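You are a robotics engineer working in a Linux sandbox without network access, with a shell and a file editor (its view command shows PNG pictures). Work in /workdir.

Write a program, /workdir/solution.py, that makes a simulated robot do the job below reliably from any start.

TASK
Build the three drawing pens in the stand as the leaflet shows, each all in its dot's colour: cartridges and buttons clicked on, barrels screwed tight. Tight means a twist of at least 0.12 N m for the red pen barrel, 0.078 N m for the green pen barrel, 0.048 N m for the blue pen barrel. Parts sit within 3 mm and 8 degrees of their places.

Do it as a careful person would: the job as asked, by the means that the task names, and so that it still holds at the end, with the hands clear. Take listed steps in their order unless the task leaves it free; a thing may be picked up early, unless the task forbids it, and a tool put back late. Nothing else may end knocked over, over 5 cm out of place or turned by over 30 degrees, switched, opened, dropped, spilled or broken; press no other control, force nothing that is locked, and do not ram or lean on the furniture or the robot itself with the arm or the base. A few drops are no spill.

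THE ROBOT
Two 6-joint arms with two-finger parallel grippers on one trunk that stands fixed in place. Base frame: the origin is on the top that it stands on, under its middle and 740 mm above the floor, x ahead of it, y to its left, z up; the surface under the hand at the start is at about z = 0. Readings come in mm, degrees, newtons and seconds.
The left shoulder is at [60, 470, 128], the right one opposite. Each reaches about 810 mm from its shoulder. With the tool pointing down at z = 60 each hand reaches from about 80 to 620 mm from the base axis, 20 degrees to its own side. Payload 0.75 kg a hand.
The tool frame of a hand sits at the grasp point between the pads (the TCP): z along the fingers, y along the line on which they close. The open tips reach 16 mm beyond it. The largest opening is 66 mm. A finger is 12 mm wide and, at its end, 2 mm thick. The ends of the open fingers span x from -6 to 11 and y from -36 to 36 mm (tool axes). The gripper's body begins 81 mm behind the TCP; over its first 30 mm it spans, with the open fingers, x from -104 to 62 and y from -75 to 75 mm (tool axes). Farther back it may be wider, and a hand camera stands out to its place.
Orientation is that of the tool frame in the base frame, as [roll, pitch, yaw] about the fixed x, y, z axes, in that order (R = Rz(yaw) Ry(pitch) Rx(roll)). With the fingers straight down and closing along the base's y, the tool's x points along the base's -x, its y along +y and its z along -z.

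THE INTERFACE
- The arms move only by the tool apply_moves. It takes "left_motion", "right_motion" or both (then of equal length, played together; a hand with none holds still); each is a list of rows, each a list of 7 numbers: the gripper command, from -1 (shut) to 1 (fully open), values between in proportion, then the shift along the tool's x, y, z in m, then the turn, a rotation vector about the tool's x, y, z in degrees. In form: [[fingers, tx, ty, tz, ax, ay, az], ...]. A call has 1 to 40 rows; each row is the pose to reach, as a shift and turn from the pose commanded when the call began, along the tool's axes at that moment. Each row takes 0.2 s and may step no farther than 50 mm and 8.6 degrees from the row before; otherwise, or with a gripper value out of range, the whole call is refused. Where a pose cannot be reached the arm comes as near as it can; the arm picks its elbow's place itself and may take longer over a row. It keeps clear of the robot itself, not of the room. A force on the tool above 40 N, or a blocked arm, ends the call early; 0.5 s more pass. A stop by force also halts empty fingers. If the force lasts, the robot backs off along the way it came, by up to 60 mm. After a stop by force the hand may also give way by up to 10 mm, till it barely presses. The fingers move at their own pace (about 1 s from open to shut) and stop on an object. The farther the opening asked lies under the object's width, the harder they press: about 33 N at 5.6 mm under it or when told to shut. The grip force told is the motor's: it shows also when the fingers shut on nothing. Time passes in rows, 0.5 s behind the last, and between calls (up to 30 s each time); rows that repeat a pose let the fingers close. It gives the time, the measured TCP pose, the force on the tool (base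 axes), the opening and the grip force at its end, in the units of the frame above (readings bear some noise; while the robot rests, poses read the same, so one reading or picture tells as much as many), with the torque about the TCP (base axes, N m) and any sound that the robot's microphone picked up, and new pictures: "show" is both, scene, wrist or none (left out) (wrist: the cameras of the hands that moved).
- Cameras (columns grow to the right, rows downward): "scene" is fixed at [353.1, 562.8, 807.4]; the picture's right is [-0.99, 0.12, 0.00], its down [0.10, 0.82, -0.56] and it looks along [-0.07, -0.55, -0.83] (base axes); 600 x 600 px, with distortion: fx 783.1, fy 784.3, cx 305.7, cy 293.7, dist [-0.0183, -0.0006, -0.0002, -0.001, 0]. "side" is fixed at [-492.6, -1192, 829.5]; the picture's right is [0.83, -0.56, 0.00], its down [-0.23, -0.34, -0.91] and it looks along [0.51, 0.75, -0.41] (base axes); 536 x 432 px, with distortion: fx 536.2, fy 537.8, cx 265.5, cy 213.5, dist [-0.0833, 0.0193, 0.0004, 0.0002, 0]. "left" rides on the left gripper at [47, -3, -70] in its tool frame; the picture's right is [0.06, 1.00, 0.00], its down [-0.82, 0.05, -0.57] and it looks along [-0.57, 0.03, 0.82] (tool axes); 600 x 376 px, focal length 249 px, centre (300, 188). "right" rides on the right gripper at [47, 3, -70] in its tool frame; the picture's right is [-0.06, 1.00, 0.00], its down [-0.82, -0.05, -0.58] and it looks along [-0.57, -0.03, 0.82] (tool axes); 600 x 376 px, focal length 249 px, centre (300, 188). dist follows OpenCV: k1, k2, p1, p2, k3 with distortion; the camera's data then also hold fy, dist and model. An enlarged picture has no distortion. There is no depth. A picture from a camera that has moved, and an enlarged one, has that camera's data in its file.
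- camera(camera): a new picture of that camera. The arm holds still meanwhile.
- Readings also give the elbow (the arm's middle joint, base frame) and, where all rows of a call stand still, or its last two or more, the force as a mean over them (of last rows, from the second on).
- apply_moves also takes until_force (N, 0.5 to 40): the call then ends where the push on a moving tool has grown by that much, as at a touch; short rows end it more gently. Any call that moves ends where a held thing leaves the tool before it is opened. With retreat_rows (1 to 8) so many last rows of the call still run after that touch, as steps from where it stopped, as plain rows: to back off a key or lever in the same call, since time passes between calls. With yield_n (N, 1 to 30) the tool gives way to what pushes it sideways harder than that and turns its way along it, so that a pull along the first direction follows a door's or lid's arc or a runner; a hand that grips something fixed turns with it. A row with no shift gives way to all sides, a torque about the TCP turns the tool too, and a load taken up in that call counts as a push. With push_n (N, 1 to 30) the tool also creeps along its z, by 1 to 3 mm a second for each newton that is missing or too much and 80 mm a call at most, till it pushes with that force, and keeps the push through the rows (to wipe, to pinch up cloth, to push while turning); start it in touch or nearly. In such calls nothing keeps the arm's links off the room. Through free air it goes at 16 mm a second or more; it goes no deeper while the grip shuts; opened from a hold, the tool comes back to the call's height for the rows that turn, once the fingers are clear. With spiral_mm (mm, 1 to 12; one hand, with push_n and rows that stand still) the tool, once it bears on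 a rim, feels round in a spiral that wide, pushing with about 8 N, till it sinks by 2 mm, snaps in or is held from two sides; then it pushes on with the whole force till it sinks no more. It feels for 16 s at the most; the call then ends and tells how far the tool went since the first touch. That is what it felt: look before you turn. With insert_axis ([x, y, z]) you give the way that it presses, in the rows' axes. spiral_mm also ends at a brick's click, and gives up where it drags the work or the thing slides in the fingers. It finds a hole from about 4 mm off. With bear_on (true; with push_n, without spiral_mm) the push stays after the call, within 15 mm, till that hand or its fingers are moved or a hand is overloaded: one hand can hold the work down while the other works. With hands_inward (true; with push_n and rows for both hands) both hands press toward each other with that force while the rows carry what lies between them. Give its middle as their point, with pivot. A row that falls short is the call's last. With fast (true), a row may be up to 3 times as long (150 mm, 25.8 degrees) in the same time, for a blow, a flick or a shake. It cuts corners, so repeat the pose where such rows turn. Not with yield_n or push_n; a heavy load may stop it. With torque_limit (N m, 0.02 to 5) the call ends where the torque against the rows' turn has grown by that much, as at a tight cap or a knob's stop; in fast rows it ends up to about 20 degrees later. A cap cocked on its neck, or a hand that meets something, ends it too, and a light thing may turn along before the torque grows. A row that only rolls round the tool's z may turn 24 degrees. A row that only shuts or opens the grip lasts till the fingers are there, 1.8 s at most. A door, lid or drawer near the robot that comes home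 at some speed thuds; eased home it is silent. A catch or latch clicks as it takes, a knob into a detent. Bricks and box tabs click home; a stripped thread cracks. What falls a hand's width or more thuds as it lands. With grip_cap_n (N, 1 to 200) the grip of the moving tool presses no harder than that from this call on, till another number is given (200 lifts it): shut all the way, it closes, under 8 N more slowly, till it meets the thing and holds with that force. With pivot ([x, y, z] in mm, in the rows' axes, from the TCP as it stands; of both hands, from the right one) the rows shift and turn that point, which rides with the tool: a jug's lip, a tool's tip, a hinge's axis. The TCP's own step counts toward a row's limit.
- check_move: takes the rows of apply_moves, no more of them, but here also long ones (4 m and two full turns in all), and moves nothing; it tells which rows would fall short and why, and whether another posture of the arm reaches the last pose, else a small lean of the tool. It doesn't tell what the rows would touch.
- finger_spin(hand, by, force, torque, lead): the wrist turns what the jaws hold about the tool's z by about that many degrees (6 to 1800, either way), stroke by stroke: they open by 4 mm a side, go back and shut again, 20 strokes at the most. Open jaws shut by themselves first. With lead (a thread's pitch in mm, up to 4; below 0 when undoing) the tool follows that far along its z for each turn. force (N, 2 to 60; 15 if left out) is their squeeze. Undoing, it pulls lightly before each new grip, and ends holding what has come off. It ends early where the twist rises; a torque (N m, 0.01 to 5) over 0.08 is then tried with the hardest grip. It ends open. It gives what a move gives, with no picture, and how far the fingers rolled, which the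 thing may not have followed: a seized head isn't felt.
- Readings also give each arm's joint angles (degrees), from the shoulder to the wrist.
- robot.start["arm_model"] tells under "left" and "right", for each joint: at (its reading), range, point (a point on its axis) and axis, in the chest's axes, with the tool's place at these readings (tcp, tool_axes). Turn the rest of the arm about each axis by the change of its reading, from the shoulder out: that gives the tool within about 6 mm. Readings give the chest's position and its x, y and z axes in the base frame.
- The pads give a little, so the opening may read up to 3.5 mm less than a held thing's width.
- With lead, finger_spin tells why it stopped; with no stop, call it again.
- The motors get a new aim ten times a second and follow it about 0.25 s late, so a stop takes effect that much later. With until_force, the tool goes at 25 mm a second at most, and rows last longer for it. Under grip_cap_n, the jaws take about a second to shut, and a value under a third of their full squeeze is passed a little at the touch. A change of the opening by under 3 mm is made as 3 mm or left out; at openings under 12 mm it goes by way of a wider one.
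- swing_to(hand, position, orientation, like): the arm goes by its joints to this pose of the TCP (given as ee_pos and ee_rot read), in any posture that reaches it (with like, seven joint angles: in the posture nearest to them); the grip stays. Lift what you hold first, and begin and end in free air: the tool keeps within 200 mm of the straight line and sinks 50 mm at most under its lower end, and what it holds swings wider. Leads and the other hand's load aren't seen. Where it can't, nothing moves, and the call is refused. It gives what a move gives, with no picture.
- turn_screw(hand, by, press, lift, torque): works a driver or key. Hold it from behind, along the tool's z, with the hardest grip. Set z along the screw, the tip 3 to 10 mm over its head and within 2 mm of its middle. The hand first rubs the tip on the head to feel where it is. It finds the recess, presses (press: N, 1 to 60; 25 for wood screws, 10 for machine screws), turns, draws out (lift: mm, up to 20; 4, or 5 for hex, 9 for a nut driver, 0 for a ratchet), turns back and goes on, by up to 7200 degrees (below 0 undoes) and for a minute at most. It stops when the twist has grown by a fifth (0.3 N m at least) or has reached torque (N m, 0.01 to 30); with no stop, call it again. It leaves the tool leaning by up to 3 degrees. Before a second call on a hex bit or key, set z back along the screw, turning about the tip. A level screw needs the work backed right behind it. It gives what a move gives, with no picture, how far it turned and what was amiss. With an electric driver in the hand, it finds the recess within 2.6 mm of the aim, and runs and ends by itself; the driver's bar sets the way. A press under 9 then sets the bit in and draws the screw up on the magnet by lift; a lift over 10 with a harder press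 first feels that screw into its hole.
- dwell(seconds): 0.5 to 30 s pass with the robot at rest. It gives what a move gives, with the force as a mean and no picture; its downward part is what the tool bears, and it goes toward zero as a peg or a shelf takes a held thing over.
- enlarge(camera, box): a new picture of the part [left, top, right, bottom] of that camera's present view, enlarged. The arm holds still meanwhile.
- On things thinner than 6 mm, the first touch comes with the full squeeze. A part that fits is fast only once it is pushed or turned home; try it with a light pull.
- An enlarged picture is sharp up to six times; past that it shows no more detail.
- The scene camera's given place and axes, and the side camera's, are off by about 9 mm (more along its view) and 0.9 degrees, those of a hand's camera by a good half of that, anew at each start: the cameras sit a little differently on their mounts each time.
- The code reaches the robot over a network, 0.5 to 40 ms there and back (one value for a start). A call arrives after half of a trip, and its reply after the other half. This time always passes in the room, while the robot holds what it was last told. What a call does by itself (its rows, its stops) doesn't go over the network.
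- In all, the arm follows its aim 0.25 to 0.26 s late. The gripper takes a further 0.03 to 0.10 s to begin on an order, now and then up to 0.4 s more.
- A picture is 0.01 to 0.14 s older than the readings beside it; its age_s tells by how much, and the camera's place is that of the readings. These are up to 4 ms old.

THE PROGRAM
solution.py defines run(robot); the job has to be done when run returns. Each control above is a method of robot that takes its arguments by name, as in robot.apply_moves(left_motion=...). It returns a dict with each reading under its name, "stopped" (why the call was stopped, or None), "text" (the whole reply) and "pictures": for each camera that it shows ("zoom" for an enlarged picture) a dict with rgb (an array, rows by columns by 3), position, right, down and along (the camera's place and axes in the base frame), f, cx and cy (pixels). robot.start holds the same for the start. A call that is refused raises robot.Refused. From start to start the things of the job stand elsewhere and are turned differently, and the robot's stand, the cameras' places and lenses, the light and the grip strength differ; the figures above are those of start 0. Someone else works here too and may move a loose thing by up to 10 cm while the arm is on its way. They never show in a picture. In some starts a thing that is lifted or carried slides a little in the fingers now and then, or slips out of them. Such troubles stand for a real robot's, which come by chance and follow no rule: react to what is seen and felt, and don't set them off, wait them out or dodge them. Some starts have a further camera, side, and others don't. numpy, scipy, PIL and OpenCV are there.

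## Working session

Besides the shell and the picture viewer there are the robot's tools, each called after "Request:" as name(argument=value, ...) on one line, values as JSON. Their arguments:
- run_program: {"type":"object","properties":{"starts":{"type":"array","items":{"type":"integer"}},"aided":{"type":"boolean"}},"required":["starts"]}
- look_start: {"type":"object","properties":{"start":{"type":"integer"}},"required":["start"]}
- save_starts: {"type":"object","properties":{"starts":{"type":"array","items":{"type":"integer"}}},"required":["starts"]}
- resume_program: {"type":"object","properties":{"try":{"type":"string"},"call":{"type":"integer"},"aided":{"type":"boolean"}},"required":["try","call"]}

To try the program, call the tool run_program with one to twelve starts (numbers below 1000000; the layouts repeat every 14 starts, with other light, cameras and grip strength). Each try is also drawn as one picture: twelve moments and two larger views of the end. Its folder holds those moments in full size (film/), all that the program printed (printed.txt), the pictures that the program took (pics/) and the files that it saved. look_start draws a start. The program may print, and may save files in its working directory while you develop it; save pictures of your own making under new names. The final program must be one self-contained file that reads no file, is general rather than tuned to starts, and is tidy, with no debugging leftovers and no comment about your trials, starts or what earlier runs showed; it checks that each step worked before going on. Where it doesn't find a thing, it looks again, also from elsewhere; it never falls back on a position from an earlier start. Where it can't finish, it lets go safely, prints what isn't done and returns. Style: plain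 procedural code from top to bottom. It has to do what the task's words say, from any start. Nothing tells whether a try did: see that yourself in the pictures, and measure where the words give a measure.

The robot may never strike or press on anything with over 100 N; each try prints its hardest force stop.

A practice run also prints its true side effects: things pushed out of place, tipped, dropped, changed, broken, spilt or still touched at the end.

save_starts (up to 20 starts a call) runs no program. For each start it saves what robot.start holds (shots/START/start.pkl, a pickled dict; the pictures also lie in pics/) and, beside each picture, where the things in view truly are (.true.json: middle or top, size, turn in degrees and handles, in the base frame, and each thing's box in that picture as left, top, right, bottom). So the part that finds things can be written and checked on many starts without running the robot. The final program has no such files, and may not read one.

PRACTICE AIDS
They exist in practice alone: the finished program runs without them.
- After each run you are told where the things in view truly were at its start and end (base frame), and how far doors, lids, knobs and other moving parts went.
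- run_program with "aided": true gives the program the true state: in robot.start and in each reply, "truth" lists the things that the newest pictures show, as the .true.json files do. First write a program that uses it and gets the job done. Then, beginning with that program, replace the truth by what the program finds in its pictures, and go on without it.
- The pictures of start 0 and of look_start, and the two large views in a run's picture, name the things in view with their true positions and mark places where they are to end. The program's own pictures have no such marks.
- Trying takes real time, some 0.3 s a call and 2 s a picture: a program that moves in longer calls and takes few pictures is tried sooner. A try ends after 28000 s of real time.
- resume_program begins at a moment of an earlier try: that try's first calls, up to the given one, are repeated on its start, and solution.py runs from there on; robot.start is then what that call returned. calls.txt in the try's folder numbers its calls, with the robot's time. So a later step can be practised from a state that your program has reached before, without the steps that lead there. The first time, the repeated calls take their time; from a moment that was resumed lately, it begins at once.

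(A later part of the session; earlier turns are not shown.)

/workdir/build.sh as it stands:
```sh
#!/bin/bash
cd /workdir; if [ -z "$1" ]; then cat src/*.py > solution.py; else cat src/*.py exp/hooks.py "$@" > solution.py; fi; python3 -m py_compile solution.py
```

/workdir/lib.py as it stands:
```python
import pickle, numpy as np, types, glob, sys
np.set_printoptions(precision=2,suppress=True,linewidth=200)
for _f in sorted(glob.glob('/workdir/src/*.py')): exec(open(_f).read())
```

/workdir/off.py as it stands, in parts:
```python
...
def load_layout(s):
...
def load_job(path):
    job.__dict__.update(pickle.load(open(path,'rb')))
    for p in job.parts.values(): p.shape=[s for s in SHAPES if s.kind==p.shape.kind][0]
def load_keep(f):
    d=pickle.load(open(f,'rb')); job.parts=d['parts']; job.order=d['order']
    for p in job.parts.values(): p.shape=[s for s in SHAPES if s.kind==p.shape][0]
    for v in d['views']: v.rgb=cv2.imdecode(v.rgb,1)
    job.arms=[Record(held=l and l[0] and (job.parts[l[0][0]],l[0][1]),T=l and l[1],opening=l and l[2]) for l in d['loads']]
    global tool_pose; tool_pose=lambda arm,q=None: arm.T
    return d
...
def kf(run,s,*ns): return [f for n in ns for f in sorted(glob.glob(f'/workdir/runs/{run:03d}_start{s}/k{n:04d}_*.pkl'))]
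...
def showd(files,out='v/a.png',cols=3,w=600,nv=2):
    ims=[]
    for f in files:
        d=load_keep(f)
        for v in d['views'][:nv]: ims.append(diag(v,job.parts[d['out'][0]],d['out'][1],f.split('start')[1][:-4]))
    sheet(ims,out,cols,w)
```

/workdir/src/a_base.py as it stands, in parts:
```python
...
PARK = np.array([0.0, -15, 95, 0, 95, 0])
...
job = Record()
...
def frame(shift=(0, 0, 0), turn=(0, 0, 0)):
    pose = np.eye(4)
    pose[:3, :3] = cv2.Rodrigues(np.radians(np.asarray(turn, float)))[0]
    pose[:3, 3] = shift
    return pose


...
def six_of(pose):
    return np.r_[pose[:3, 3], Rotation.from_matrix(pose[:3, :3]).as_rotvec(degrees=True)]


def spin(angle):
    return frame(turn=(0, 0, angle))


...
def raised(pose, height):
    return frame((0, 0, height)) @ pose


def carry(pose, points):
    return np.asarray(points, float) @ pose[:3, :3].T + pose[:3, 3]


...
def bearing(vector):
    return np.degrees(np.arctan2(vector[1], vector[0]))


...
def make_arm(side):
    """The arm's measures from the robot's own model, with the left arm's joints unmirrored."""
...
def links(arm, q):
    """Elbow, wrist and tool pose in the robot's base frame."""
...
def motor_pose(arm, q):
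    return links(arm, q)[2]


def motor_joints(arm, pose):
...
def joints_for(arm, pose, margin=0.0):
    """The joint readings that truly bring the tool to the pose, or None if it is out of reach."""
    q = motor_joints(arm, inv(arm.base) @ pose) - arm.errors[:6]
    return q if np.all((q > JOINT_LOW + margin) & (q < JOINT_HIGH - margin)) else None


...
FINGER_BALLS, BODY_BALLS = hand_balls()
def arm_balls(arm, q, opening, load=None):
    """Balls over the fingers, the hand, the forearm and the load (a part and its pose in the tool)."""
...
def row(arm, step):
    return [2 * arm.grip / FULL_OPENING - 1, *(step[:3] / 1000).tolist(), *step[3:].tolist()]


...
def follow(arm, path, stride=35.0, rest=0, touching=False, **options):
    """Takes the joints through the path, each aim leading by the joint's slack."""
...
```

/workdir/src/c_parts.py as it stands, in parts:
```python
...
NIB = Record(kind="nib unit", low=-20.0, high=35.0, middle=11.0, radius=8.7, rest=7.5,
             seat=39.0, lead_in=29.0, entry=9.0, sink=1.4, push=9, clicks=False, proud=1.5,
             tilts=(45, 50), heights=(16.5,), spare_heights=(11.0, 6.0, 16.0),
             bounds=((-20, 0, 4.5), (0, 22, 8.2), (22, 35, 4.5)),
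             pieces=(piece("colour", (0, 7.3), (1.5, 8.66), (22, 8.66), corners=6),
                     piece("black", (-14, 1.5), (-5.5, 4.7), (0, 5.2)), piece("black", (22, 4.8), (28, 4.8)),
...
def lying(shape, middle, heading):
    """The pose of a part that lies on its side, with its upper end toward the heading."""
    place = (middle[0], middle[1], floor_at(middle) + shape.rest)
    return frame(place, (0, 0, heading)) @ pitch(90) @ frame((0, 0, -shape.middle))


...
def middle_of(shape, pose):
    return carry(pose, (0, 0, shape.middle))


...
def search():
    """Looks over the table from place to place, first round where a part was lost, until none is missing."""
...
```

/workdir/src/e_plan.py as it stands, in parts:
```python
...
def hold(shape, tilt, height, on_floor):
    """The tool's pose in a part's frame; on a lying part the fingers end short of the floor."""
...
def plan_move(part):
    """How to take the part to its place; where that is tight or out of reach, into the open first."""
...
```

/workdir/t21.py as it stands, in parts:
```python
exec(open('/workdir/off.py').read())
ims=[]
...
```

```bash
cd /workdir && cat > pecks.py <<'E'
import sys,glob,re
run=int(sys.argv[1]); out={}
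for f in sorted(glob.glob(f'runs/{run:03d}_start*/log.txt'),key=lambda f:int(re.search(r'start(\d+)',f)[1])):
    s=re.search(r'start(\d+)',f)[1]; cur=None
    for l in open(f):
        m=re.search(r'BEGIN (\w+) (\w+)',l)
        if m: cur=[s+m[1][0]]; out.setdefault(m[2],[]).append(cur)
        m=re.search(r'plan \w+ .*?(left|right) build .* tilt (\d+)',l)
        if m: cur[1:2]=[m[1][0].upper()+m[2]]
        m=re.search(r'peck (\w+) n (\d+) \[(.*?)\]',l)
        if m: cur.append(('+' if m[1]=='IN' else '!' if int(m[2])>17 else '')+m[3].split()[2])
        if 'press False' in l and ('cartridge' in out and cur in out['cartridge'] or 'button' in out and cur in out['button']): cur.append('NOCLICK')
for k,v in out.items(): print(k,' | '.join(' '.join(c) for c in v if len(c)>2))
E
python3 pecks.py 30; grep -v "roll " runs/030_start8/log.txt | awk '/BEGIN red button/{f=1} f' | head -60 | cut -c1-175 | sed 's/ mid \[[^]]*\]//; s/head [-0-9]* //'
```

```text
nib 0r L45 +5. | 0g L45 +4. | 0b R50 +5.6 | 1r L45 +5.3 | 1g L45 +4.6 | 1b L50 +3.1 | 4r L45 +6.6 | 4g L45 8.1 +6.9 | 4b L50 +3. | 5r L45 +4. | 5g L50 !12.3 +3.8 | 5b R45 +6.8 | 6r L45 !15.2 !15.4 !14.1 !15.8 +3.3 | 6g L45 +3.4 | 6b R45 +4.2 | 7r L50 +3.9 | 7g L45 +2.9 | 8r L45 +4.7 | 8g L45 +4.9 | 8b L45 +6.6 | 10r L45 !15.4 +4.6 | 10g L45 +3.9 | 10b L50 +4.2
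cartridge 0r L0 !11.4 +4.5 | 0g L0 6. +5.3 | 0b L15 7.3 +5.2 | 1r L0 +5.1 | 1g L0 6.7 +5.4 | 1b L15 +5. | 4r L0 +4.7 | 4g L0 7. 6.9 7. +5.6 | 4b L15 +5.8 | 5r L0 +4.8 | 5g L0 +4.6 | 5b L15 +4.7 | 6r L0 +5.9 | 6g L0 6.2 +4.8 | 6b R0 +5.1 | 7r L0 +5. | 7g L0 +5.1 | 8r L0 +5.3 | 8g L0 +4.5 | 8b L0 !14.5 +5.4 | 10r L0 +4.6 | 10g L0 +5. | 10b L15 +5.6
barrel 0r R45 +49.1 | 0b R15 +45.3 | 0g L15 +46.6 | 1g R15 !58.9 53.8 !54.4 !58.1 54. 54.1 54.3 +48.1 | 1b R0 +42.8 | 1r L0 +49. | 4r R45 +47.9 | 4b R15 +48. | 4g L15 +47.9 | 5b R15 +49.5 | 5r L0 +48.1 | 5g L0 +51.4 | 6r R45 +44.4 | 6b R15 54.2 54.6 52.8 54.2 52.9 !54.7 +50.1 | 6g L15 +48.9 | 7r L45 +51.3 | 7g L15 +51.1 | 8g R45 54.2 54.5 55. 55.2 55.1 55. 54.9 55. 54.9 54.8 +48.2 | 8r L0 +47.1 | 8b L15 +49.1 | 10r R45 +47.8 | 10b R15 +48.1 | 10g L15 +50.5
button 0r R45 !11.4 +2.8 | 0g R30 +1.1 | 0b R15 +1.2 | 1g R15 +1.3 | 1b R0 +1.5 | 4r R45 !12.9 +1.7 | 4b R15 !10.7 +1.3 | 5b R0 +2.4 | 6r R30 +1.3 | 6b R15 6. +1.9 | 7r L15 +1.8 | 7g L0 +3.4 | 8g L0 +3.2 | 8b R45 7.1 7.3 7.5 7.6 !12.7 7.2 6.6 +3.4 | 8r L0 +1. | 10r R45 6.9 7.1 7. 7.2 6.9 6.6 7.1 +2.9 | 10b R15 +1.2
[1042 t1591] BEGIN red button
[1042 t1591] plan red button left build merit -1.1 tilt 30 q [-61.  21.  81.  27.  88.  64.] cpu 0.4
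[1046 t1605]   rest red button o [-135.3 -240.3   12.4] ax [-0.3 -0.1] sc 120 sh [0.9  0.92] shift [-0.  -0.   1.1 -0.8]
[1057 t1615] picked 13.4
[1060 t1626]   post [-0.01  0.96 -0.29] dist 301 cpu 0.3
[1065 t1627]   pen red barrel o [ 7.9 59.9 61. ] ax [-0.3  0.3] sc 61 sh [0.   0.92] shift [ 0.   0.   0.  -0.1] [1.0, 1.0]
[1071 t1629]   pen red barrel o [ 8.  59.7 61.2] ax [-0.2 -0.8] sc 61 sh [0.   0.92] shift [0.  0.  0.2 0.1] [1.0, 1.0]
[1077 t1631]   pen red barrel o [ 7.9 60.1 60.8] ax [-0.2  1.1] sc 58 sh [0.  0.9] shift [ 0.   0.  -0.  -0.2] [1.0, 1.0]
[1079 t1636]   post [-0.28  0.92 -0.27] dist 240 cpu 0.3
[1084 t1636]   pen red barrel o [ 8.  60.3 60.7] ax [-0.4  1. ] sc 165 sh [0.   0.86] shift [ 0.   0.   0.  -0.3] [1.0, 1.0]
[1090 t1638]   pen red barrel o [ 7.8 60.5 60.7] ax [-0.5  1.4] sc 107 sh [0.   0.75] shift [ 0.   0.   0.1 -0.3] [1.0, 1.0]
[1096 t1640]   pen red barrel o [ 7.6 60.6 60.9] ax [-0.3  0.8] sc 186 sh [0.  0.9] shift [ 0.   0.   0.2 -0.1] [1.0, 1.0]
[1098 t1643]   post [-0.14  0.96 -0.25] dist 298 cpu 0.3
[1103 t1644]   pen red barrel o [ 8.  60.4 60.9] ax [-0.2  1.3] sc 133 sh [0.   0.93] shift [ 0.   0.  -0.  -0.2] [1.0, 1.0]
[1109 t1646]   pen red barrel o [ 8.1 60.3 60.8] ax [-0.3  1.2] sc 138 sh [0.   0.94] shift [ 0.   0.  -0.1 -0.2] [1.0, 1.0]
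[1115 t1648]   pen red barrel o [ 7.9 60.  60.9] ax [-0.1  0.8] sc 139 sh [0.   0.95] shift [ 0.   0.   0.2 -0.1] [1.0, 1.0]
[1117 t1650]   post [-0.14  0.96 -0.25] dist 299 cpu 0.3
[1122 t1651]   pen red barrel o [ 8.  59.8 60.8] ax [-0.1  0.6] sc 130 sh [0.   0.92] shift [ 0.   0.   0.1 -0.2] [1.0, 1.0]
[1128 t1653]   pen red barrel o [ 7.9 60.2 60.6] ax [-0.3  1.4] sc 144 sh [0.   0.95] shift [ 0.   0.   0.1 -0.4] [1.0, 1.0]
[1134 t1654]   pen red barrel o [ 7.8 60.4 60.4] ax [-0.3  2.1] sc 140 sh [0.   0.94] shift [ 0.   0.   0.2 -0.6] [1.0, 1.0]
[1134 t1654] SETBACK in finish the red button does not go on
[1134 t1654] clear hand right
[1135 t1656] clear hand left
[1144 t1675] put down [-95.  50.  12.]
[1144 t1675] BEGIN green button
[1144 t1675] plan green button left build merit -0.2 tilt 0 q [-52.  25.  70.  -1.  84. -34.] cpu 0.4
[1147 t1681]   rest green button o [148.7  31.4  11.7] ax [-0.2  0.1] sc 129 sh [0.78 0.95] shift [ 0.  -0.  -0.2 -0.3]
[1158 t1691] picked 13.4
[1161 t1708]   post [-0.34  0.87 -0.36] dist 242 cpu 0.4
[1166 t1708]   pen green barrel o [ 7.8 -0.1 61.1] ax [-0.1  0.1] sc 221 sh [0.77 0.95] shift [ 0.2 -0.1  0.1  0.1] [0.3, 0.3]
[1166 t1708]   hand green button o [  7.5  -0.1 152.9] ax [ 0.4 -0.6] sc 55 sh [0.79 0.89] shift [-0. -0. -0. -0.] cut [-0.  -0.4  0.6 -0.1  0
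[1169 t1712]   peck IN n 3 [ 0.4 -0.2  3.2] [ 0.  -0.6]
   [1170 t1712 apply_moves]  ['heard: snap']
[1170 t1712]   press True n 1 [ 0.  -1.  -0.1] [ 0.1 -0.4]
[1176 t1717]   pen green button o [  7.5   0.2 133. ] ax [0.2 0.1] sc 47 sh [0.67 0.74] shift [ 0. -0. -0. -0.] [0.3, 0.3]
[1176 t1717]   inspect 0.0
[1176 t1717] DONE green button
[1176 t1717] BEGIN blue button
[1176 t1717] plan blue button right build merit -1.7 tilt 45 q [ 53.  20.  89.  34.  36. 129.] cpu 0.3
[1180 t1729]   rest blue button o [  19.9 -347.3    7.6] ax [ -0.3 -57.3] sc 124 sh [0.89 0.93] shift [ 0.   0.1  0.9 -0.1]
[1188 t1737] picked 13.2
[1192 t1758]   post [-0.15 -0.95 -0.28] dist 149 cpu 0.7
[1197 t1758]   pen blue barrel o [  7.8 -60.6  60.5] ax [-0.3 -1. ] sc 113 sh [0.7  0.96] shift [ 0.   0.  -0.7 -0.4] cut [0.3, 1.0]
[1197 t1758]   hand blue button o [  6.7 -62.2 147.7] ax [0.7 0.3] sc 45 sh [0.68 0.81] shift [ 0.  0. -0.  0.] cut [ 1.4  0.4  0.2 -0.2  0.5 -
[1200 t1761]   peck rim n 3 [0.3 1.9 7.1] [-0.2 -0.1]
[1204 t1764]   peck rim n 4 [0.3 0.9 7.3] [-0.   0.4]
[1210 t1766]   pen blue barrel o [  7.6 -60.8  60.1] ax [-0.3 -1.4] sc 108 sh [0.65 0.96] shift [ 0.  -0.  -0.4 -0.1] cut [0.3, 1.0]
[1210 t1766]   hand blue button o [  8.  -60.  151.4] ax [-0.1 -1.3] sc 61 sh [0.82 0.89] shift [ 0. -0. -0.  0.] cut [-0.5 -0.  -0.3 -0.2  1.
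[1219 t1773]   peck rim n 9 [0.2 0.4 7.5] [0.1 0.4]
[1226 t1779]   peck rim n 7 [0.1 0.6 7.6] [ 0.9 -0.1]
[1232 t1780]   pen blue barrel o [  7.8 -60.5  59.9] ax [-0.3 -1.5] sc 104 sh [0.65 0.95] shift [ 0.1 -0.  -0.2 -0. ] cut [0.3, 1.0]
[1232 t1780]   hand blue button o [  6.9 -62.2 154.4] ax [-0.2 -1.6] sc 48 sh [0.84 0.74] shift [ 0. -0. -0.  0.] cut [-0.2  0.1 -0.4 -0.   1.
[1250 t1794]   peck rim n 18 [-0.7 -0.4 12.7] [-0.5  0.4]
[1256 t1799]   peck rim n 6 [0.4 0.7 7.2] [-0.4  0.6]
[1258 t1805]   post [-0.57 -0.78 -0.26] dist 147 cpu 0.7
[1263 t1806]   pen blue barrel o [  7.6 -60.4  60.2] ax [-0.8 -1.1] sc 136 sh [0.59 0.97] shift [ 0.1  0.  -0.8  0.2] cut [0.3, 1.0]
[1263 t1806]   hand blue button o [  7.8 -63.  157.8] ax [0.8 5.1] sc 53 sh [0.71 0.9 ] shift [-0. -0.  0.  0.] cut [ 0.9 -0.1 -0.  -0.1 -5.1 -
[1266 t1810]   peck rim n 3 [-0.2  1.1  6.6] [-0.3  0.1]
[1272 t1814]   peck IN n 6 [ 0.5 -0.2  3.4] [0.2 0.5]
   [1274 t1816 apply_moves]  ['heard: snap']
```

```bash
cd /workdir && f(){ grep -v "roll \|rest " runs/030_start$1/log.txt | awk "/BEGIN $2/{f=1} f&&/press/{exit} f" | grep "pen \|hand \|peck\|post" | sed 's/ mid \[[^]]*\]//; s/head [-0-9]* //; s/ open .*//; s/ t[0-9]*\]//; s/  */ /g' | head -$3 | cut -c1-150; }; f 1 "green barrel" 14; echo; f 8 "green barrel" 16; echo; f 10 "red button" 12
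```

```text
[462 post [-0.09 -0.96 -0.25] dist 192 cpu 0.7
[467 pen green cartridge o [ 8.1 -0.1 67.1] ax [ 0.2 -3.6] sc 112 sh [0.75 0.96] shift [-0. -0.1 0.2 0. ] [0.3, 1.0]
[467 hand green barrel o [ 6.5 0.6 136.5] ax [-0.7 -0.8] sc 135 sh [0.52 0.96] shift [ 0.1 -0.1 -0.1 0. ] cut [ 0.8 -0.1 0.1 -0.1 0.6 -0. ]
[485 peck rim n 18 [-0.1 -0.6 58.9] [-0.1 0.3]
[494 peck rim n 9 [ 0.3 1.4 53.8] [ 1. -0.1]
[500 pen green cartridge o [ 8.1 -0.1 66.8] ax [ 0.2 -3.2] sc 99 sh [0.71 0.93] shift [-0. -0. 0.2 -0.4] [0.3, 1.0]
[500 hand green barrel o [ 8.3 -5.1 127.5] ax [0. 0.2] sc 144 sh [0.54 0.98] shift [ 0. -0. -0. 0.] cut [-0.4 -0.3 0.4 -0.2 0.1 0. ]
[518 peck rim n 18 [ 0.5 1.7 54.4] [ 1.5 -0.4]
[536 peck rim n 18 [-0.4 -0.8 58.1] [1.2 0.1]
[542 pen green cartridge o [ 8. -0. 66.7] ax [ 0.1 -2.1] sc 105 sh [0.76 0.96] shift [-0. -0. 0.1 -0.1] [0.3, 1.0]
[542 hand green barrel o [ 8.1 -0.6 136.4] ax [-0. -0.4] sc 141 sh [0.55 0.96] shift [ 0.1 -0.1 -0.1 0. ] cut [ 0.3 0. -0.4 -0.1 -0.1 -0. ]
[546 peck rim n 4 [ 0.3 1.4 54. ] [0.4 0.4]
[556 peck rim n 10 [-1. 1.2 54.1] [0.4 0.2]
[558 post [-0.72 -0.64 -0.28] dist 189 cpu 0.7

[487 post [ 0.06 -0.96 -0.26] dist 151 cpu 0.7
[492 pen green cartridge o [ 7.8 -1.8 67.1] ax [ 0.6 -6.4] sc 89 sh [0.39 0.96] shift [-0. 0. 0.3 -0.3] [0.3, 1.0]
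[492 hand green barrel o [ 4.5 -1.1 124.4] ax [0.7 0.9] sc 250 sh [0.88 0.96] shift [ 0.2 -0. -0.3 -0. ] [-0.9 -0.7 -1.8 -0.5 -0.1 0. ]
[498 pen green cartridge o [ 7.8 -1.4 67.2] ax [ 0.4 -5. ] sc 80 sh [0. 0.91] shift [0. 0. 0.1 0. ] [0.3, 1.0]
[504 pen green cartridge o [ 7.8 -1.7 67. ] ax [ 0.5 -6. ] sc 83 sh [0. 0.92] shift [ 0. 0. 0.1 -0.1] [0.3, 1.0]
[506 post [-0.62 -0.73 -0.28] dist 149 cpu 0.7
[511 pen green cartridge o [ 7.2 -0.6 66.6] ax [-1.9 -4.1] sc 133 sh [0. 0.97] shift [ 0. 0. -0. -0.] [0.3, 0.3]
[517 pen green cartridge o [ 7. -0.9 66.3] ax [-2.8 -5.1] sc 134 sh [0. 0.97] shift [ 0. 0. -0. -0.1] [0.3, 0.3]
[523 pen green cartridge o [ 7. -1. 66.2] ax [-2.9 -5.1] sc 134 sh [0. 0.97] shift [ 0. 0. -0. -0.1] [0.3, 0.3]
[526 post [ 0.87 -0.41 -0.28] dist 189 cpu 0.8
[531 pen green cartridge o [ 8.6 -0.1 67.1] ax [ 4.4 -2.7] sc 115 sh [0.58 0.9 ] shift [-0.1 -0. -0.3 0.1] [0.3, 1.0]
[531 hand green barrel o [ 11.3 -3.8 137.7] ax [-1.1 -0.8] sc 258 sh [0.9 0.98] shift [-0. 0.1 0.1 -0. ] [-0.6 0.9 -0.2 0.4 0.2 0. ]
[544 peck rim n 13 [-0.3 1.7 54.2] [ 1.5 -0.1]
[551 peck rim n 7 [-0.4 1.1 54.5] [0.7 0.1]
[557 pen green cartridge o [ 8.4 -0.2 66.6] ax [ 5.5 -1.7] sc 119 sh [0.68 0.9 ] shift [-0.1 -0. -0.6 -0.3] [0.3, 1.0]
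[557 hand green barrel o [ 11.6 -1.6 130.8] ax [ 0.1 -0.2] sc 245 sh [0.88 0.97] shift [-0. 0.1 0.1 -0. ] [0.1 0.1 0. 0.1 0.1 0. ]

[900 post [-0.06 -0.96 -0.28] dist 153 cpu 0.8
[905 pen red barrel o [ 7.9 59.2 60.7] ax [-0.4 -1.7] sc 138 sh [0.5 0.95] shift [-0.1 -0. 0.1 -0. ] cut [0.3, 0.3]
[905 hand red button o [ 7.3 58.5 153.4] ax [0.7 1.2] sc 44 sh [0.82 0.76] shift [ 0. -0. -0. 0.] cut [ 0.5 0.5 2.2 -0. -0.9 -0. ]
[917 peck rim n 12 [0.4 0.1 6.9] [-0.9 0.5]
[920 peck rim n 3 [0.6 0.2 7.1] [0.1 0.1]
[926 pen red barrel o [ 8. 58.6 60.4] ax [-0.3 -1.5] sc 143 sh [0.37 0.97] shift [ 0.1 0. -0. 0. ] cut [0.3, 0.3]
[926 hand red button o [ 6.6 55.7 152.6] ax [0.3 0.7] sc 47 sh [0.76 0.88] shift [-0. 0. 0. -0.] cut [ 0. -0. -0.2 -0.1 -0.4 -0. ]
[934 peck rim n 8 [0.7 0.1 7. ] [0.6 0.1]
[944 peck rim n 10 [2. 2. 7.2] [ 0.3 -0.3]
[950 pen red barrel o [ 8. 58.2 60.6] ax [-0.3 -0.8] sc 138 sh [0.42 0.96] shift [ 0.1 0. -0.1 0. ] cut [0.3, 0.3]
[950 hand red button o [ 6.3 56.7 153.6] ax [0.2 0.2] sc 44 sh [0.76 0.85] shift [-0. 0. -0. -0.] cut [ 0.1 -0. -0.1 -0. 0. -0. ]
[961 peck rim n 11 [0.8 0.4 6.9] [-0.5 0.5]
```

```bash
cd /workdir && cat > exp/probe.py <<'E'
def run(robot):
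    job.robot, job.stand, job.clicks, job.parts = robot, np.eye(4), 0, {}
    job.arms=[make_arm(s) for s in ('left','right')]
    rng=np.random.default_rng(1); out=[]
    for arm in job.arms[::-1]: follow(arm,[np.r_[arm.q[0],PARK[1:]],PARK])
    arm=job.arms[0]
    for q1 in (-95,-60,-25,10):
        follow(arm,[np.array([q1,-15,110,0,85,0.])]); n=0
        while n<110:
            q=np.array([q1+rng.uniform(-15,15),rng.uniform(-60,40),rng.uniform(100,165),rng.uniform(-100,100),rng.uniform(15,118),rng.uniform(-160,160)])
            e,w,T=links(arm,q)
            if norm((w-arm.shoulder)[:2])>260 or not 10<T[2,3]<220 or T[2,2]>-.45 or (w-arm.shoulder)[:2]@spin(q[0])[:2,0]<40: continue
            n+=1; o=inv(motor_pose(arm,arm.aim))
            rows=[row(arm,six_of(o@motor_pose(arm,x))) for x in np.linspace(arm.aim,q,7)[1:]]
            try: out.append((q,robot.check_move(left_motion=rows)['text']))
            except robot.Refused as e: out.append((q,'REF '+str(e)))
    _pk.dump(out,open('probe.pkl','wb'))
E
./build.sh exp/probe.py
```

```text
(no output)
```

Request:
run_program(starts=[7])

```text
start 7: the program ran to its end; ended at 30 s after 446 calls; force stops 0; side effects: none; picture: runs/031_start7/film.png
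truly, at the start (base frame, mm): red nib unit middle [369.0, 263.0, 20.0], turned 113.0 degrees; green nib unit middle [357.0, 168.0, 20.0], turned -49.0 degrees; blue nib unit middle [222.0, 343.0, 20.0], turned -82.0 degrees; red ink cartridge middle [395.0, 210.0, 40.0], turned -90.0 degrees; red pen barrel middle [395.0, -130.0, 55.0], turned -90.0 degrees; red end button middle [206.0, -113.0, 20.0], turned 179.0 degrees; green ink cartridge middle [395.0, 320.0, 40.0], turned -90.0 degrees; green pen barrel middle [395.0, -185.0, 55.0], turned -90.0 degrees; green end button middle [436.0, 90.0, 20.0], turned -30.0 degrees; blue ink cartridge middle [395.0, 265.0, 40.0], turned -90.0 degrees; blue pen barrel middle [395.0, -240.0, 55.0], turned -90.0 degrees; blue end button middle [202.0, -160.0, 20.0], turned -157.0 degrees
truly, at the end (base frame, mm): red nib unit middle [369.0, 263.0, 20.0], turned 113.0 degrees; green nib unit middle [357.0, 168.0, 20.0], turned -49.0 degrees; blue nib unit middle [222.0, 343.0, 20.0], turned -82.0 degrees; red ink cartridge middle [395.0, 210.0, 40.0], turned -90.0 degrees; red pen barrel middle [395.0, -130.0, 55.0], turned -90.0 degrees; red end button middle [206.0, -113.0, 20.0], turned 179.0 degrees; green ink cartridge middle [395.0, 320.0, 40.0], turned -90.0 degrees; green pen barrel middle [395.0, -185.0, 55.0], turned -90.0 degrees; green end button middle [436.0, 90.0, 20.0], turned -30.0 degrees; blue ink cartridge middle [395.0, 265.0, 40.0], turned -90.0 degrees; blue pen barrel middle [395.0, -240.0, 55.0], turned -90.0 degrees; blue end button middle [202.0, -160.0, 20.0], turned -157.0 degrees
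```

```bash
cd /workdir && cat > t23.py <<'E'
exec(open('/workdir/off.py').read())
import collections,re
load_layout(7); arm=job.arms[0]; arm.base=np.eye(4)
D=pickle.load(open('runs/031_start7/probe.pkl','rb'))
c=collections.Counter(re.sub(r'[-\d.]+','#',t)[:170] for q,t in D)
for k,v in c.most_common(6): print(v,repr(k))
D.append((motor_joints(arm,frame((345,40,0))@lying(NIB,(-123.2,306.9),98)@spin(90)@hold(NIB,45,16.5,True)),'body')) 
print(D[-1][0])
R=[]
for q,t in D:
    B=arm_balls(arm,q,30.)[:-6]; B=B[B[:,2]-B[:,3]<150]
    if not len(B): continue
    d=norm(B[:,:2]-arm.shoulder[:2],axis=1)-B[:,3]; i=d.argmin()
    R.append((d[i],'body' in t,q[2],B[i,2],bearing(B[i]-np.r_[arm.shoulder,0]),B[:,0].min(),(arm_balls(arm,q,30.)[:,2]-arm_balls(arm,q,30.)[:,3]).min()))
R=np.array(R)
for lo in range(0,200,20): m=(R[:,0]>=lo)&(R[:,0]<lo+20); print(lo,m.sum(),R[m,1].sum())
print(R[-1]); print(R[(R[:,1]==1)&(R[:,0]>90)].round(0)[:30])
E
python3 t23.py
```

```text
338 'every row is in reach'
30 "left hand would fall short: row # (row #: the arm would meet the robot's body; short by # mm and # degrees; no clear posture reaches the last pose from here; it does with"
26 "left hand would fall short: row #, # (row #: the arm would meet the robot's body; short by # mm and # degrees; no clear posture reaches the last pose from here)"
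14 'left hand would fall short: row # (row #: joint # at its end (# is at the shoulder); short by # mm and # degrees; another posture of the arm reaches the last pose)'
13 "left hand would fall short: row # (row #: the arm would meet the robot's body; short by # mm and # degrees; no clear posture reaches the last pose from here)"
8 "left hand would fall short: row #, #, # (row #: the arm would meet the robot's body; short by # mm and # degrees; no clear posture reaches the last pose from here)"
[144.35  85.32 170.49   5.49  14.26 -95.32]
0 8 8.0
20 17 17.0
40 22 13.0
60 27 15.0
80 37 11.0
100 48 13.0
120 27 0.0
140 38 0.0
160 28 0.0
180 23 0.0
[-28.42   1.   170.49  19.5  -38.53  45.2  -56.5 ]
[[ 111.    1.  140.  126. -114.  -36.   54.]
 [ 107.    1.  161.  169.  -93.  -54.   -4.]
 [ 113.    1.  137.   74.  -62.  107.   53.]
 [ 104.    1.  161.   88.  -41.  140.   22.]
 [ 103.    1.  159.   90.  -93.  -35.   45.]
 [ 103.    1.  158.   65.  -55.  120.    4.]
 [  91.    1.  163.  113.  -72.   47.   73.]
 [ 101.    1.  154.  142.  -93.   17.   32.]
 [ 109.    1.  147.  131.  -24.  145.   35.]
 [ 106.    1.  143.  118.  -29.  171.    3.]
 [  91.    1.  146.  162.  -57.   55.   63.]
 [ 105.    1.  143.   62.  -35.  147.   40.]
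 [  97.    1.  162.   64.  -11.  153.   20.]
 [ 104.    1.  162.   63.  -19.  177.   25.]
 [ 116.    1.  141.   45.  -12.  169.   19.]
 [  94.    1.  160.  110.  -21.  167.   73.]
 [ 106.    1.  147.  155.  -22.  155.   25.]
 [  94.    1.  160.   79.  -17.  162.   17.]]
```

```bash
cd /workdir && cat > t24.py <<'E'
exec(open('/workdir/off.py').read())
load_job('runs/030_start7/state_0184.pkl'); p=job.parts['blue','nib unit']; pl=plan_move(p); arm=pl.arm
T=inv(arm.base)@pl.take@pl.grip; q=joints_for(arm,pl.take@pl.grip); print(q)
for h in (0,10,20):
  B=carry(raised(T,h),BODY_BALLS[:,:3]); d=norm(B[:,:2]-arm.shoulder[:2],axis=1)-BODY_BALLS[:,3]; print(d.min(),B[d.argmin()],BODY_BALLS[d.argmin()])
D=pickle.load(open('runs/031_start7/probe.pkl','rb')); R=[]
for q,t in D:
    B=carry(motor_pose(arm,q),BODY_BALLS[:,:3]); d=norm(B[:,:2]-arm.shoulder[:2],axis=1)-BODY_BALLS[:,3]
    d=np.hypot(d*(d>0),0)+np.maximum(B[:,2]-BODY_BALLS[:,3]-150,0)
    if (B[:,2]-BODY_BALLS[:,3]).min()>5: R.append((d.min(),'body' in t))
R=np.array(R)
for lo in range(60,160,10): m=(R[:,0]>=lo)&(R[:,0]<lo+10); print(lo,m.sum(),R[m,1].sum())
E
python3 t24.py
```

```text
[ 14.64 -10.63 162.56 -65.82  54.84 147.35]
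89.66451455879488 [152.46 425.17  82.77] [ 13. -63. -87.  13.]
89.66451455879488 [152.46 425.17  92.77] [ 13. -63. -87.  13.]
89.66451455879488 [152.46 425.17 102.77] [ 13. -63. -87.  13.]
60 12 9.0
70 19 8.0
80 18 8.0
90 27 7.0
100 27 12.0
110 27 3.0
120 16 0.0
130 20 0.0
140 32 1.0
150 20 0.0
```

```bash
cd /workdir && for s in 0 1 4 5 6 7 8 10; do echo "== $s $(grep -c searched runs/030_start$s/log.txt) $(grep -c thud runs/030_start$s/log.txt) $(grep -c 'out of reach' runs/030_start$s/log.txt)"; grep "  hand " runs/030_start$s/log.txt | python3 -c "
import sys,re,numpy as np
for l in sys.stdin:
    m=re.search(r'\[([^\[]*)\] open',l); v=np.array(m[1].split(),float)
    if abs(v[:3]).max()>2.6 or abs(v[3:5]).max()>3: print(l[:34],v)
"; done; grep -h "stopped" runs/030_start*/log.txt | grep -v "torque grew" | cut -c1-200 | head; grep -h "out of reach" runs/030_start[!7]*/log.txt | cut -c1-200 | head -5; grep -A8 "BEGIN green nib" runs/030_start6/log.txt | cut -c1-190;  grep -B3 -A3 "rest.*sh \[0\.[0-4]" runs/030_start4/log.txt | cut -c1-170 | head -30
```

```text
== 0 1 0 0
== 1 1 0 0
[332 t676]   hand blue cartridge o [ 2.7  0.3  0.9  0.  -1.   0. ]
[947 t1589]   hand green button o  [-2.   0.6 -0.8  0.1  7.4 -0. ]
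[953 t1592]   hand green button o  [ 1.1 -0.1 -0.  -0.  -6.4 -0. ]
[959 t1594]   hand green button o  [  2.3   0.5   0.2   0.2 -10.1   0. ]
[978 t1606]   hand green button o  [-2.1 -0.4  1.1 -0.   7.2  0. ]
[1016 t1660]   hand blue button o  [-0.  -0.3  0.7 -0.   3.2 -0. ]
== 4 5 0 0
== 5 2 0 0
== 6 1 0 0
== 7 3 1 40
[809 t1412]   hand red button o [  [ 0.2  0.6  2.1  0.  -3.9  0. ]
== 8 2 0 0
[1263 t1806]   hand blue button o  [ 0.9 -0.1 -0.  -0.1 -5.1 -0. ]
== 10 1 0 0
[748 t1231]   hand green barrel o  [ 0.4  0.2  6.   0.5 -0.5 -0.1]
[193 t341] BEGIN green nib unit
[193 t341] plan green nib unit left shift merit -1.8 tilt 90 q [-67.  29.  88.   0.  67. -86.] cpu 0.6
[198 t360]   rest green nib unit o [-39.3 114.8  19.8] mid [-39.7 125.8  19.8] ax [-2.1 57.3] head 92 sc 178 sh [0.8  0.89] shift [ 0.  -0.  -1.   1.7]
[207 t370] picked 16.0
[213 t381] put down [-109.66    3.76   19.5 ]
[213 t381] plan green nib unit left build merit -1.6 tilt 45 q [-71.  44.  65.  45.  87.  70.] cpu 0.0
[216 t386]   rest green nib unit o [-110.1    3.3   20. ] mid [-120.5   -0.5   20.1] ax [-53.8 -19.6] head -160 sc 77 sh [0.81] shift [0. 0.]
[227 t396] picked 16.0
[232 t415]   post [-0.61  0.75 -0.26] dist 187 cpu 0.6
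[227 t523] DONE green nib unit
[227 t523] BEGIN blue nib unit
[227 t523] plan blue nib unit left build merit -5.3 tilt 50 q [-71.  28.  98.  72.  31.  82.] cpu 0.0
[232 t542]   rest blue nib unit o [ 23.9 294.7  18.4] mid [ 16.2 287.   19.2] ax [-40.6 -40.2] head -135 sc 31 sh [0.07 0.86] shift [ 0.  -0.   0.1 -0. ]
[232 t542]   rest blue nib unit o [-12.4 297.2  19.2] mid [-13.9 286.3  19.4] ax [ -7.8 -56.8] head -98 sc 51 sh [0.73] shift [ 0. -0.] cut
[232 t542] plan blue nib unit left drag merit 9.0 tilt 89 q [-28.   4. 123.   1.  52.  -9.] cpu 1.0
[235 t549]   rest blue nib unit o [-12.4 297.   19.7] mid [-13.8 286.1  19.6] ax [ -7.4 -56.8] head -97 sc 195 sh [0.94 0.8 ] shift [ 0.   0.   0.1 -0.3]
[247 t564] dragged by [16. -0.  0.]
[247 t564] plan blue nib unit left build merit -2.2 tilt 50 q [-71.  28.  98.  72.  31.  82.] cpu 0.0
[250 t571]   rest blue nib unit o [  5.  295.1  18.7] mid [  2.8 284.3  19.1] ax [-11.3 -56.1] head -101 sc 15 sh [0.46] shift [ 0. -0.]
[252 t572]   rest green cartridge o [ 50.2 279.9  16. ] mid [ 50.2 279.9  44. ] ax [-0.  0.] head 151 sc 26 sh [0.85] shift [-0. -0.] cut
[253 t572]   rest blue nib unit o [  6.  297.6  18.8] mid [  3.3 287.   19.2] ax [-14.4 -55.4] head -105 sc 5 sh [0.32] shift [ 0.1 -0.7]
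[256 t579]   rest green cartridge o [ 44.2 277.4  29.8] mid [ 44.2 277.4  57.8] ax [0.1 0. ] head 9 sc 20 sh [0.55] shift [-0.1 -0.1]
[257 t579]   rest blue nib unit o [  5.  293.8  19.2] mid [  3.3 282.9  19.4] ax [ -8.7 -56.6] head -99 sc 73 sh [0.79] shift [-0.1 -0. ]
[270 t623]   rest green cartridge o [ 44.1 283.8  29.8] mid [ 44.1 283.8  57.8] ax [-0.  -0.1] head -93 sc 23 sh [0.56] shift [ 0. -0.]
--
[380 t834]   inspect 0.0
[380 t834] DONE red cartridge
[380 t834] BEGIN green cartridge
[405 t916]   rest green cartridge o [ 45.6 277.3  29.9] mid [ 45.6 277.4  57.9] ax [0.  0.1] head 87 sc 7 sh [0.36] shift [-0.  -0.1]
[422 t978]   rest green cartridge o [ 49.8 279.1  16. ] mid [ 49.8 279.1  44. ] ax [0. 0.] head 54 sc 39 sh [0.9] shift [ 0. -0.]
[422 t978] searched, missing []
[422 t978] plan green cartridge left build merit -0.0 tilt 0 q [-57.  36.  59.   1.  84.   2.] cpu 0.2
[425 t984]   rest green cartridge o [ 49.9 279.9  15.8] mid [ 49.9 279.9  43.8] ax [-0. -0.] head -120 sc 40 sh [0.33 0.9 ] shift [ 0.  -0.  -0.9 -0.2]
[425 t984]   rest green cartridge o [ 48.  279.5  30. ] mid [ 48.  279.5  58. ] ax [ 0.  -0.1] head -69 sc 1 sh [0.21] shift [ 0. -0.]
[427 t985]   rest green cartridge o [ 50. 280.  16.] mid [ 50. 280.  44.] ax [0. 0.] head 0 sc 1 sh [0.43] shift [0. 0.]
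[430 t991]   rest green cartridge o [ 44.2 277.3  29.8] mid [ 44.3 277.3  57.8] ax [ 0.1 -0. ] head -6 sc 20 sh [0.55] shift [-0.1 -0.1]
[435 t1000]   rest green cartridge o [ 50.5 279.6  16. ] mid [ 50.5 279.7  44. ] ax [-0.  0.] head 160 sc 38 sh [0.9] shift [-0.  0.]
[435 t1000] searched, missing []
[435 t1000] plan green cartridge left build merit -0.0 tilt 0 q [-57.  36.  59.   1.  84.   2.] cpu 0.2
```

```bash
cd /workdir && cat > t22.py <<'E'
exec(open('/workdir/off.py').read())
showd(kf(30,4,256,405,425)[:4]+[f for f in kf(30,1,947,953,959) if 'hand' in f],cols=4,w=480)
E
python3 t22.py; grep "green cartridge" runs/030_start4/log.txt | head -12 | cut -c1-150
```

```text
[87 t263]   rest green cartridge o [ 43.7 277.2  29.8] mid [ 43.7 277.2  57.8] ax [0.1 0.1] head 55 sc 20 sh [0.55] shift [-0.1 -0.1]
[102 t313]   rest green cartridge o [ 50.1 279.8  16. ] mid [ 50.1 279.8  44. ] ax [ 0.1 -0. ] head -14 sc 15 sh [0.82] shift [0. 0.]
[108 t338] searched, missing ['green cartridge']
[252 t572]   rest green cartridge o [ 50.2 279.9  16. ] mid [ 50.2 279.9  44. ] ax [-0.  0.] head 151 sc 26 sh [0.85] shift [-0. -0.] cut
[256 t579]   rest green cartridge o [ 44.2 277.4  29.8] mid [ 44.2 277.4  57.8] ax [0.1 0. ] head 9 sc 20 sh [0.55] shift [-0.1 -0.1]
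[270 t623]   rest green cartridge o [ 44.1 283.8  29.8] mid [ 44.1 283.8  57.8] ax [-0.  -0.1] head -93 sc 23 sh [0.56] shift [ 0. -0.]
[282 t667]   rest green cartridge o [ 50.4 279.7  16. ] mid [ 50.4 279.7  44. ] ax [ 0.1 -0. ] head -14 sc 15 sh [0.82] shift [0. 0.]
[297 t720] searched, missing ['green cartridge']
[380 t834] BEGIN green cartridge
[405 t916]   rest green cartridge o [ 45.6 277.3  29.9] mid [ 45.6 277.4  57.9] ax [0.  0.1] head 87 sc 7 sh [0.36] shift [-0.  -0.1]
[422 t978]   rest green cartridge o [ 49.8 279.1  16. ] mid [ 49.8 279.1  44. ] ax [0. 0.] head 54 sc 39 sh [0.9] shift [ 0. -0.]
[422 t978] plan green cartridge left build merit -0.0 tilt 0 q [-57.  36.  59.   1.  84.   2.] cpu 0.2
```

View /workdir/v/a.png

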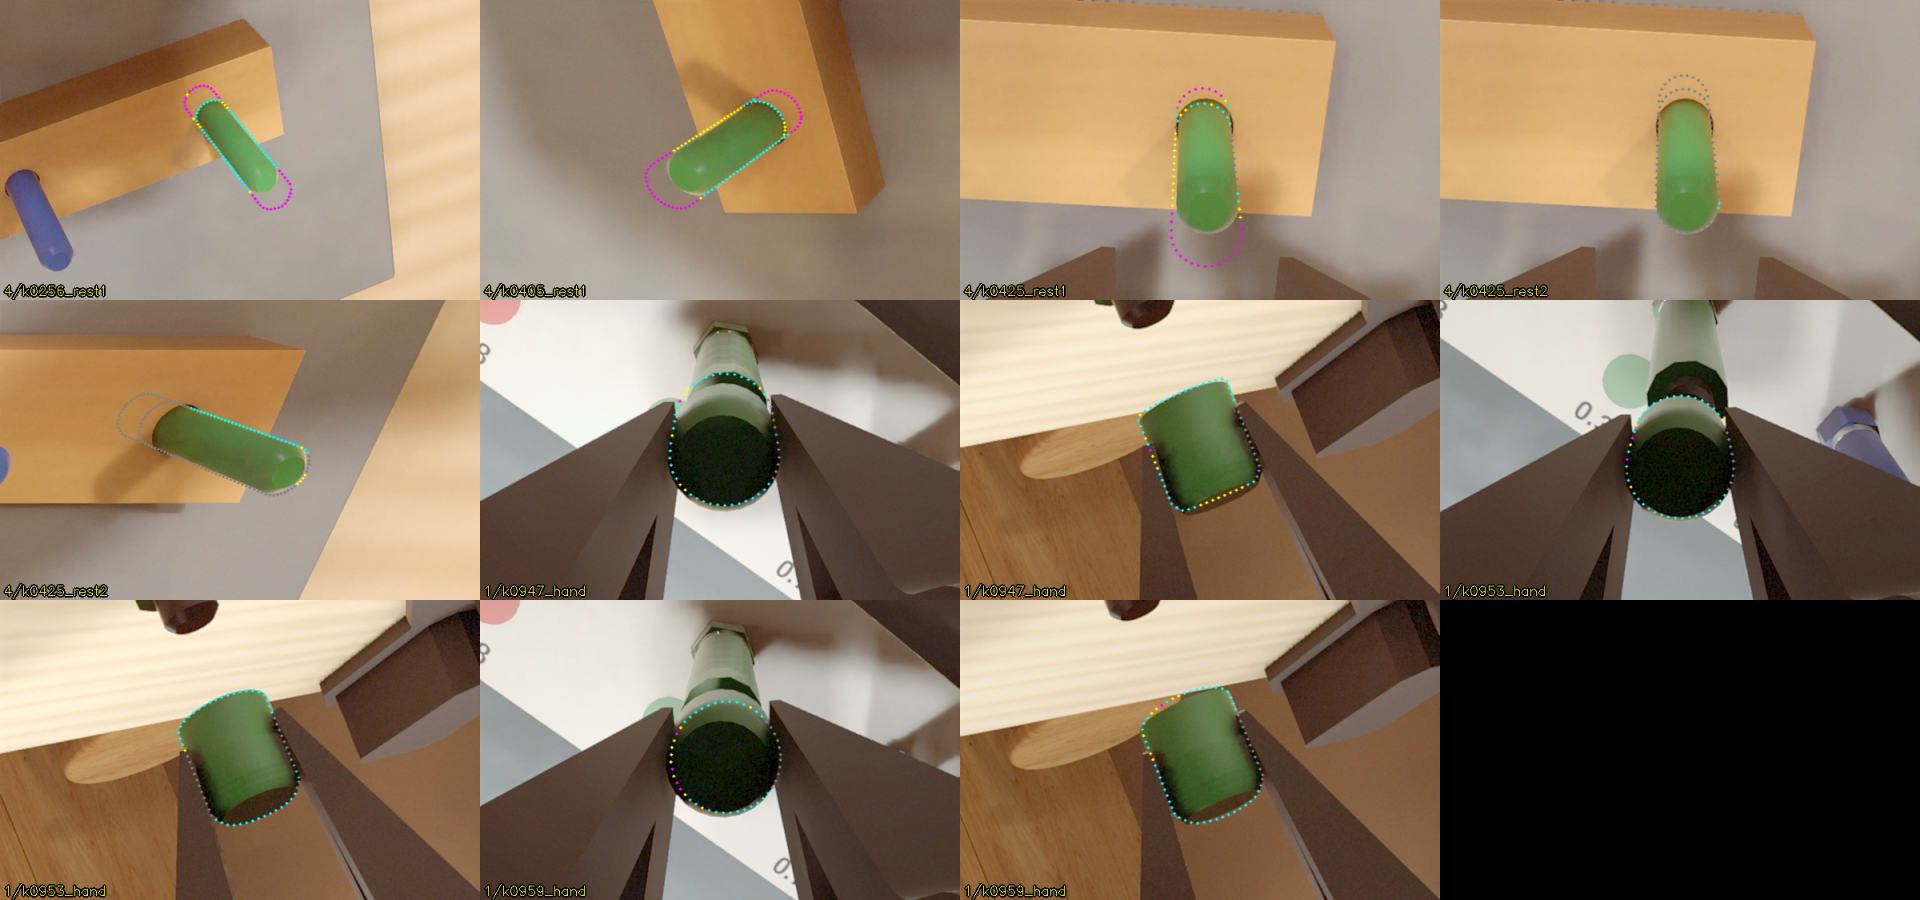

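```bash
cd /workdir && grep "rest green\|searched" runs/030_start4/log.txt | head -8 | cut -c1-150; cat > t22.py <<'E'
exec(open('/workdir/off.py').read())
d=load_keep(kf(30,4,425)[0])
for p in job.parts.values(): print(p.name,p.pose is not None and middle_of(p.shape,p.pose).round(),end='; ')
import re
ns=[int(re.match(r'\[(\d+)',l)[1]) for l in open('runs/030_start4/log.txt') if 'rest green' in l and re.search(r'mid \[ *[3-6]\d\.\d* +2[678]\d',l)][:2]
showd(kf(30,4,*ns),cols=2,w=480)
E
python3 t22.py
```

```text
[59 t194]   rest green button o [67.  31.  11.9] mid [66.9 31.  19.4] ax [-0.1  0. ] head 162 sc 50 sh [0.91] shift [ 0. -0.]
[64 t200]   rest green nib unit o [ 77.  189.3  19. ] mid [ 79.9 199.9  19.4] ax [15.3 55.2] head 74 sc 75 sh [0.8] shift [ 0. -0.]
[70 t211]   rest green barrel o [  50.5 -225.3   16. ] mid [  50.5 -225.1   54. ] ax [-0.1  0.2] head 120 sc 147 sh [0.97] shift [-0.  0.]
[87 t263]   rest green cartridge o [ 43.7 277.2  29.8] mid [ 43.7 277.2  57.8] ax [0.1 0.1] head 55 sc 20 sh [0.55] shift [-0.1 -0.1]
[102 t313]   rest green cartridge o [ 50.1 279.8  16. ] mid [ 50.1 279.8  44. ] ax [ 0.1 -0. ] head -14 sc 15 sh [0.82] shift [0. 0.]
[108 t338] searched, missing ['green cartridge']
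[166 t429]   rest green nib unit o [ 77.  189.8  19.3] mid [ 79.9 200.4  19.5] ax [15.  55.3] head 75 sc 197 sh [0.92 0.8 ] shift [ 0.   0.  -0.   0.4
[175 t446]   rest green nib unit o [102.8 185.8  19.9] mid [105.6 196.5  19.6] ax [14.6 55.4] head 75 sc 95 sh [0.86] shift [0. 0.]
red nib unit [ 8. 60. 50.]; green nib unit [ 8. -0. 50.]; blue nib unit [  8. -60.  50.]; red cartridge [ 8. 60. 95.]; green cartridge [ 50. 279.  44.]; blue cartridge [ 51. 280.  44.]; red barrel [  50. -170.   54.]; green barrel [  50. -225.   54.]; blue barrel [  50. -280.   54.]; red button [-109. -257.   19.]; green button [67. 31. 19.]; blue button [  67. -329.   19.]; 
```

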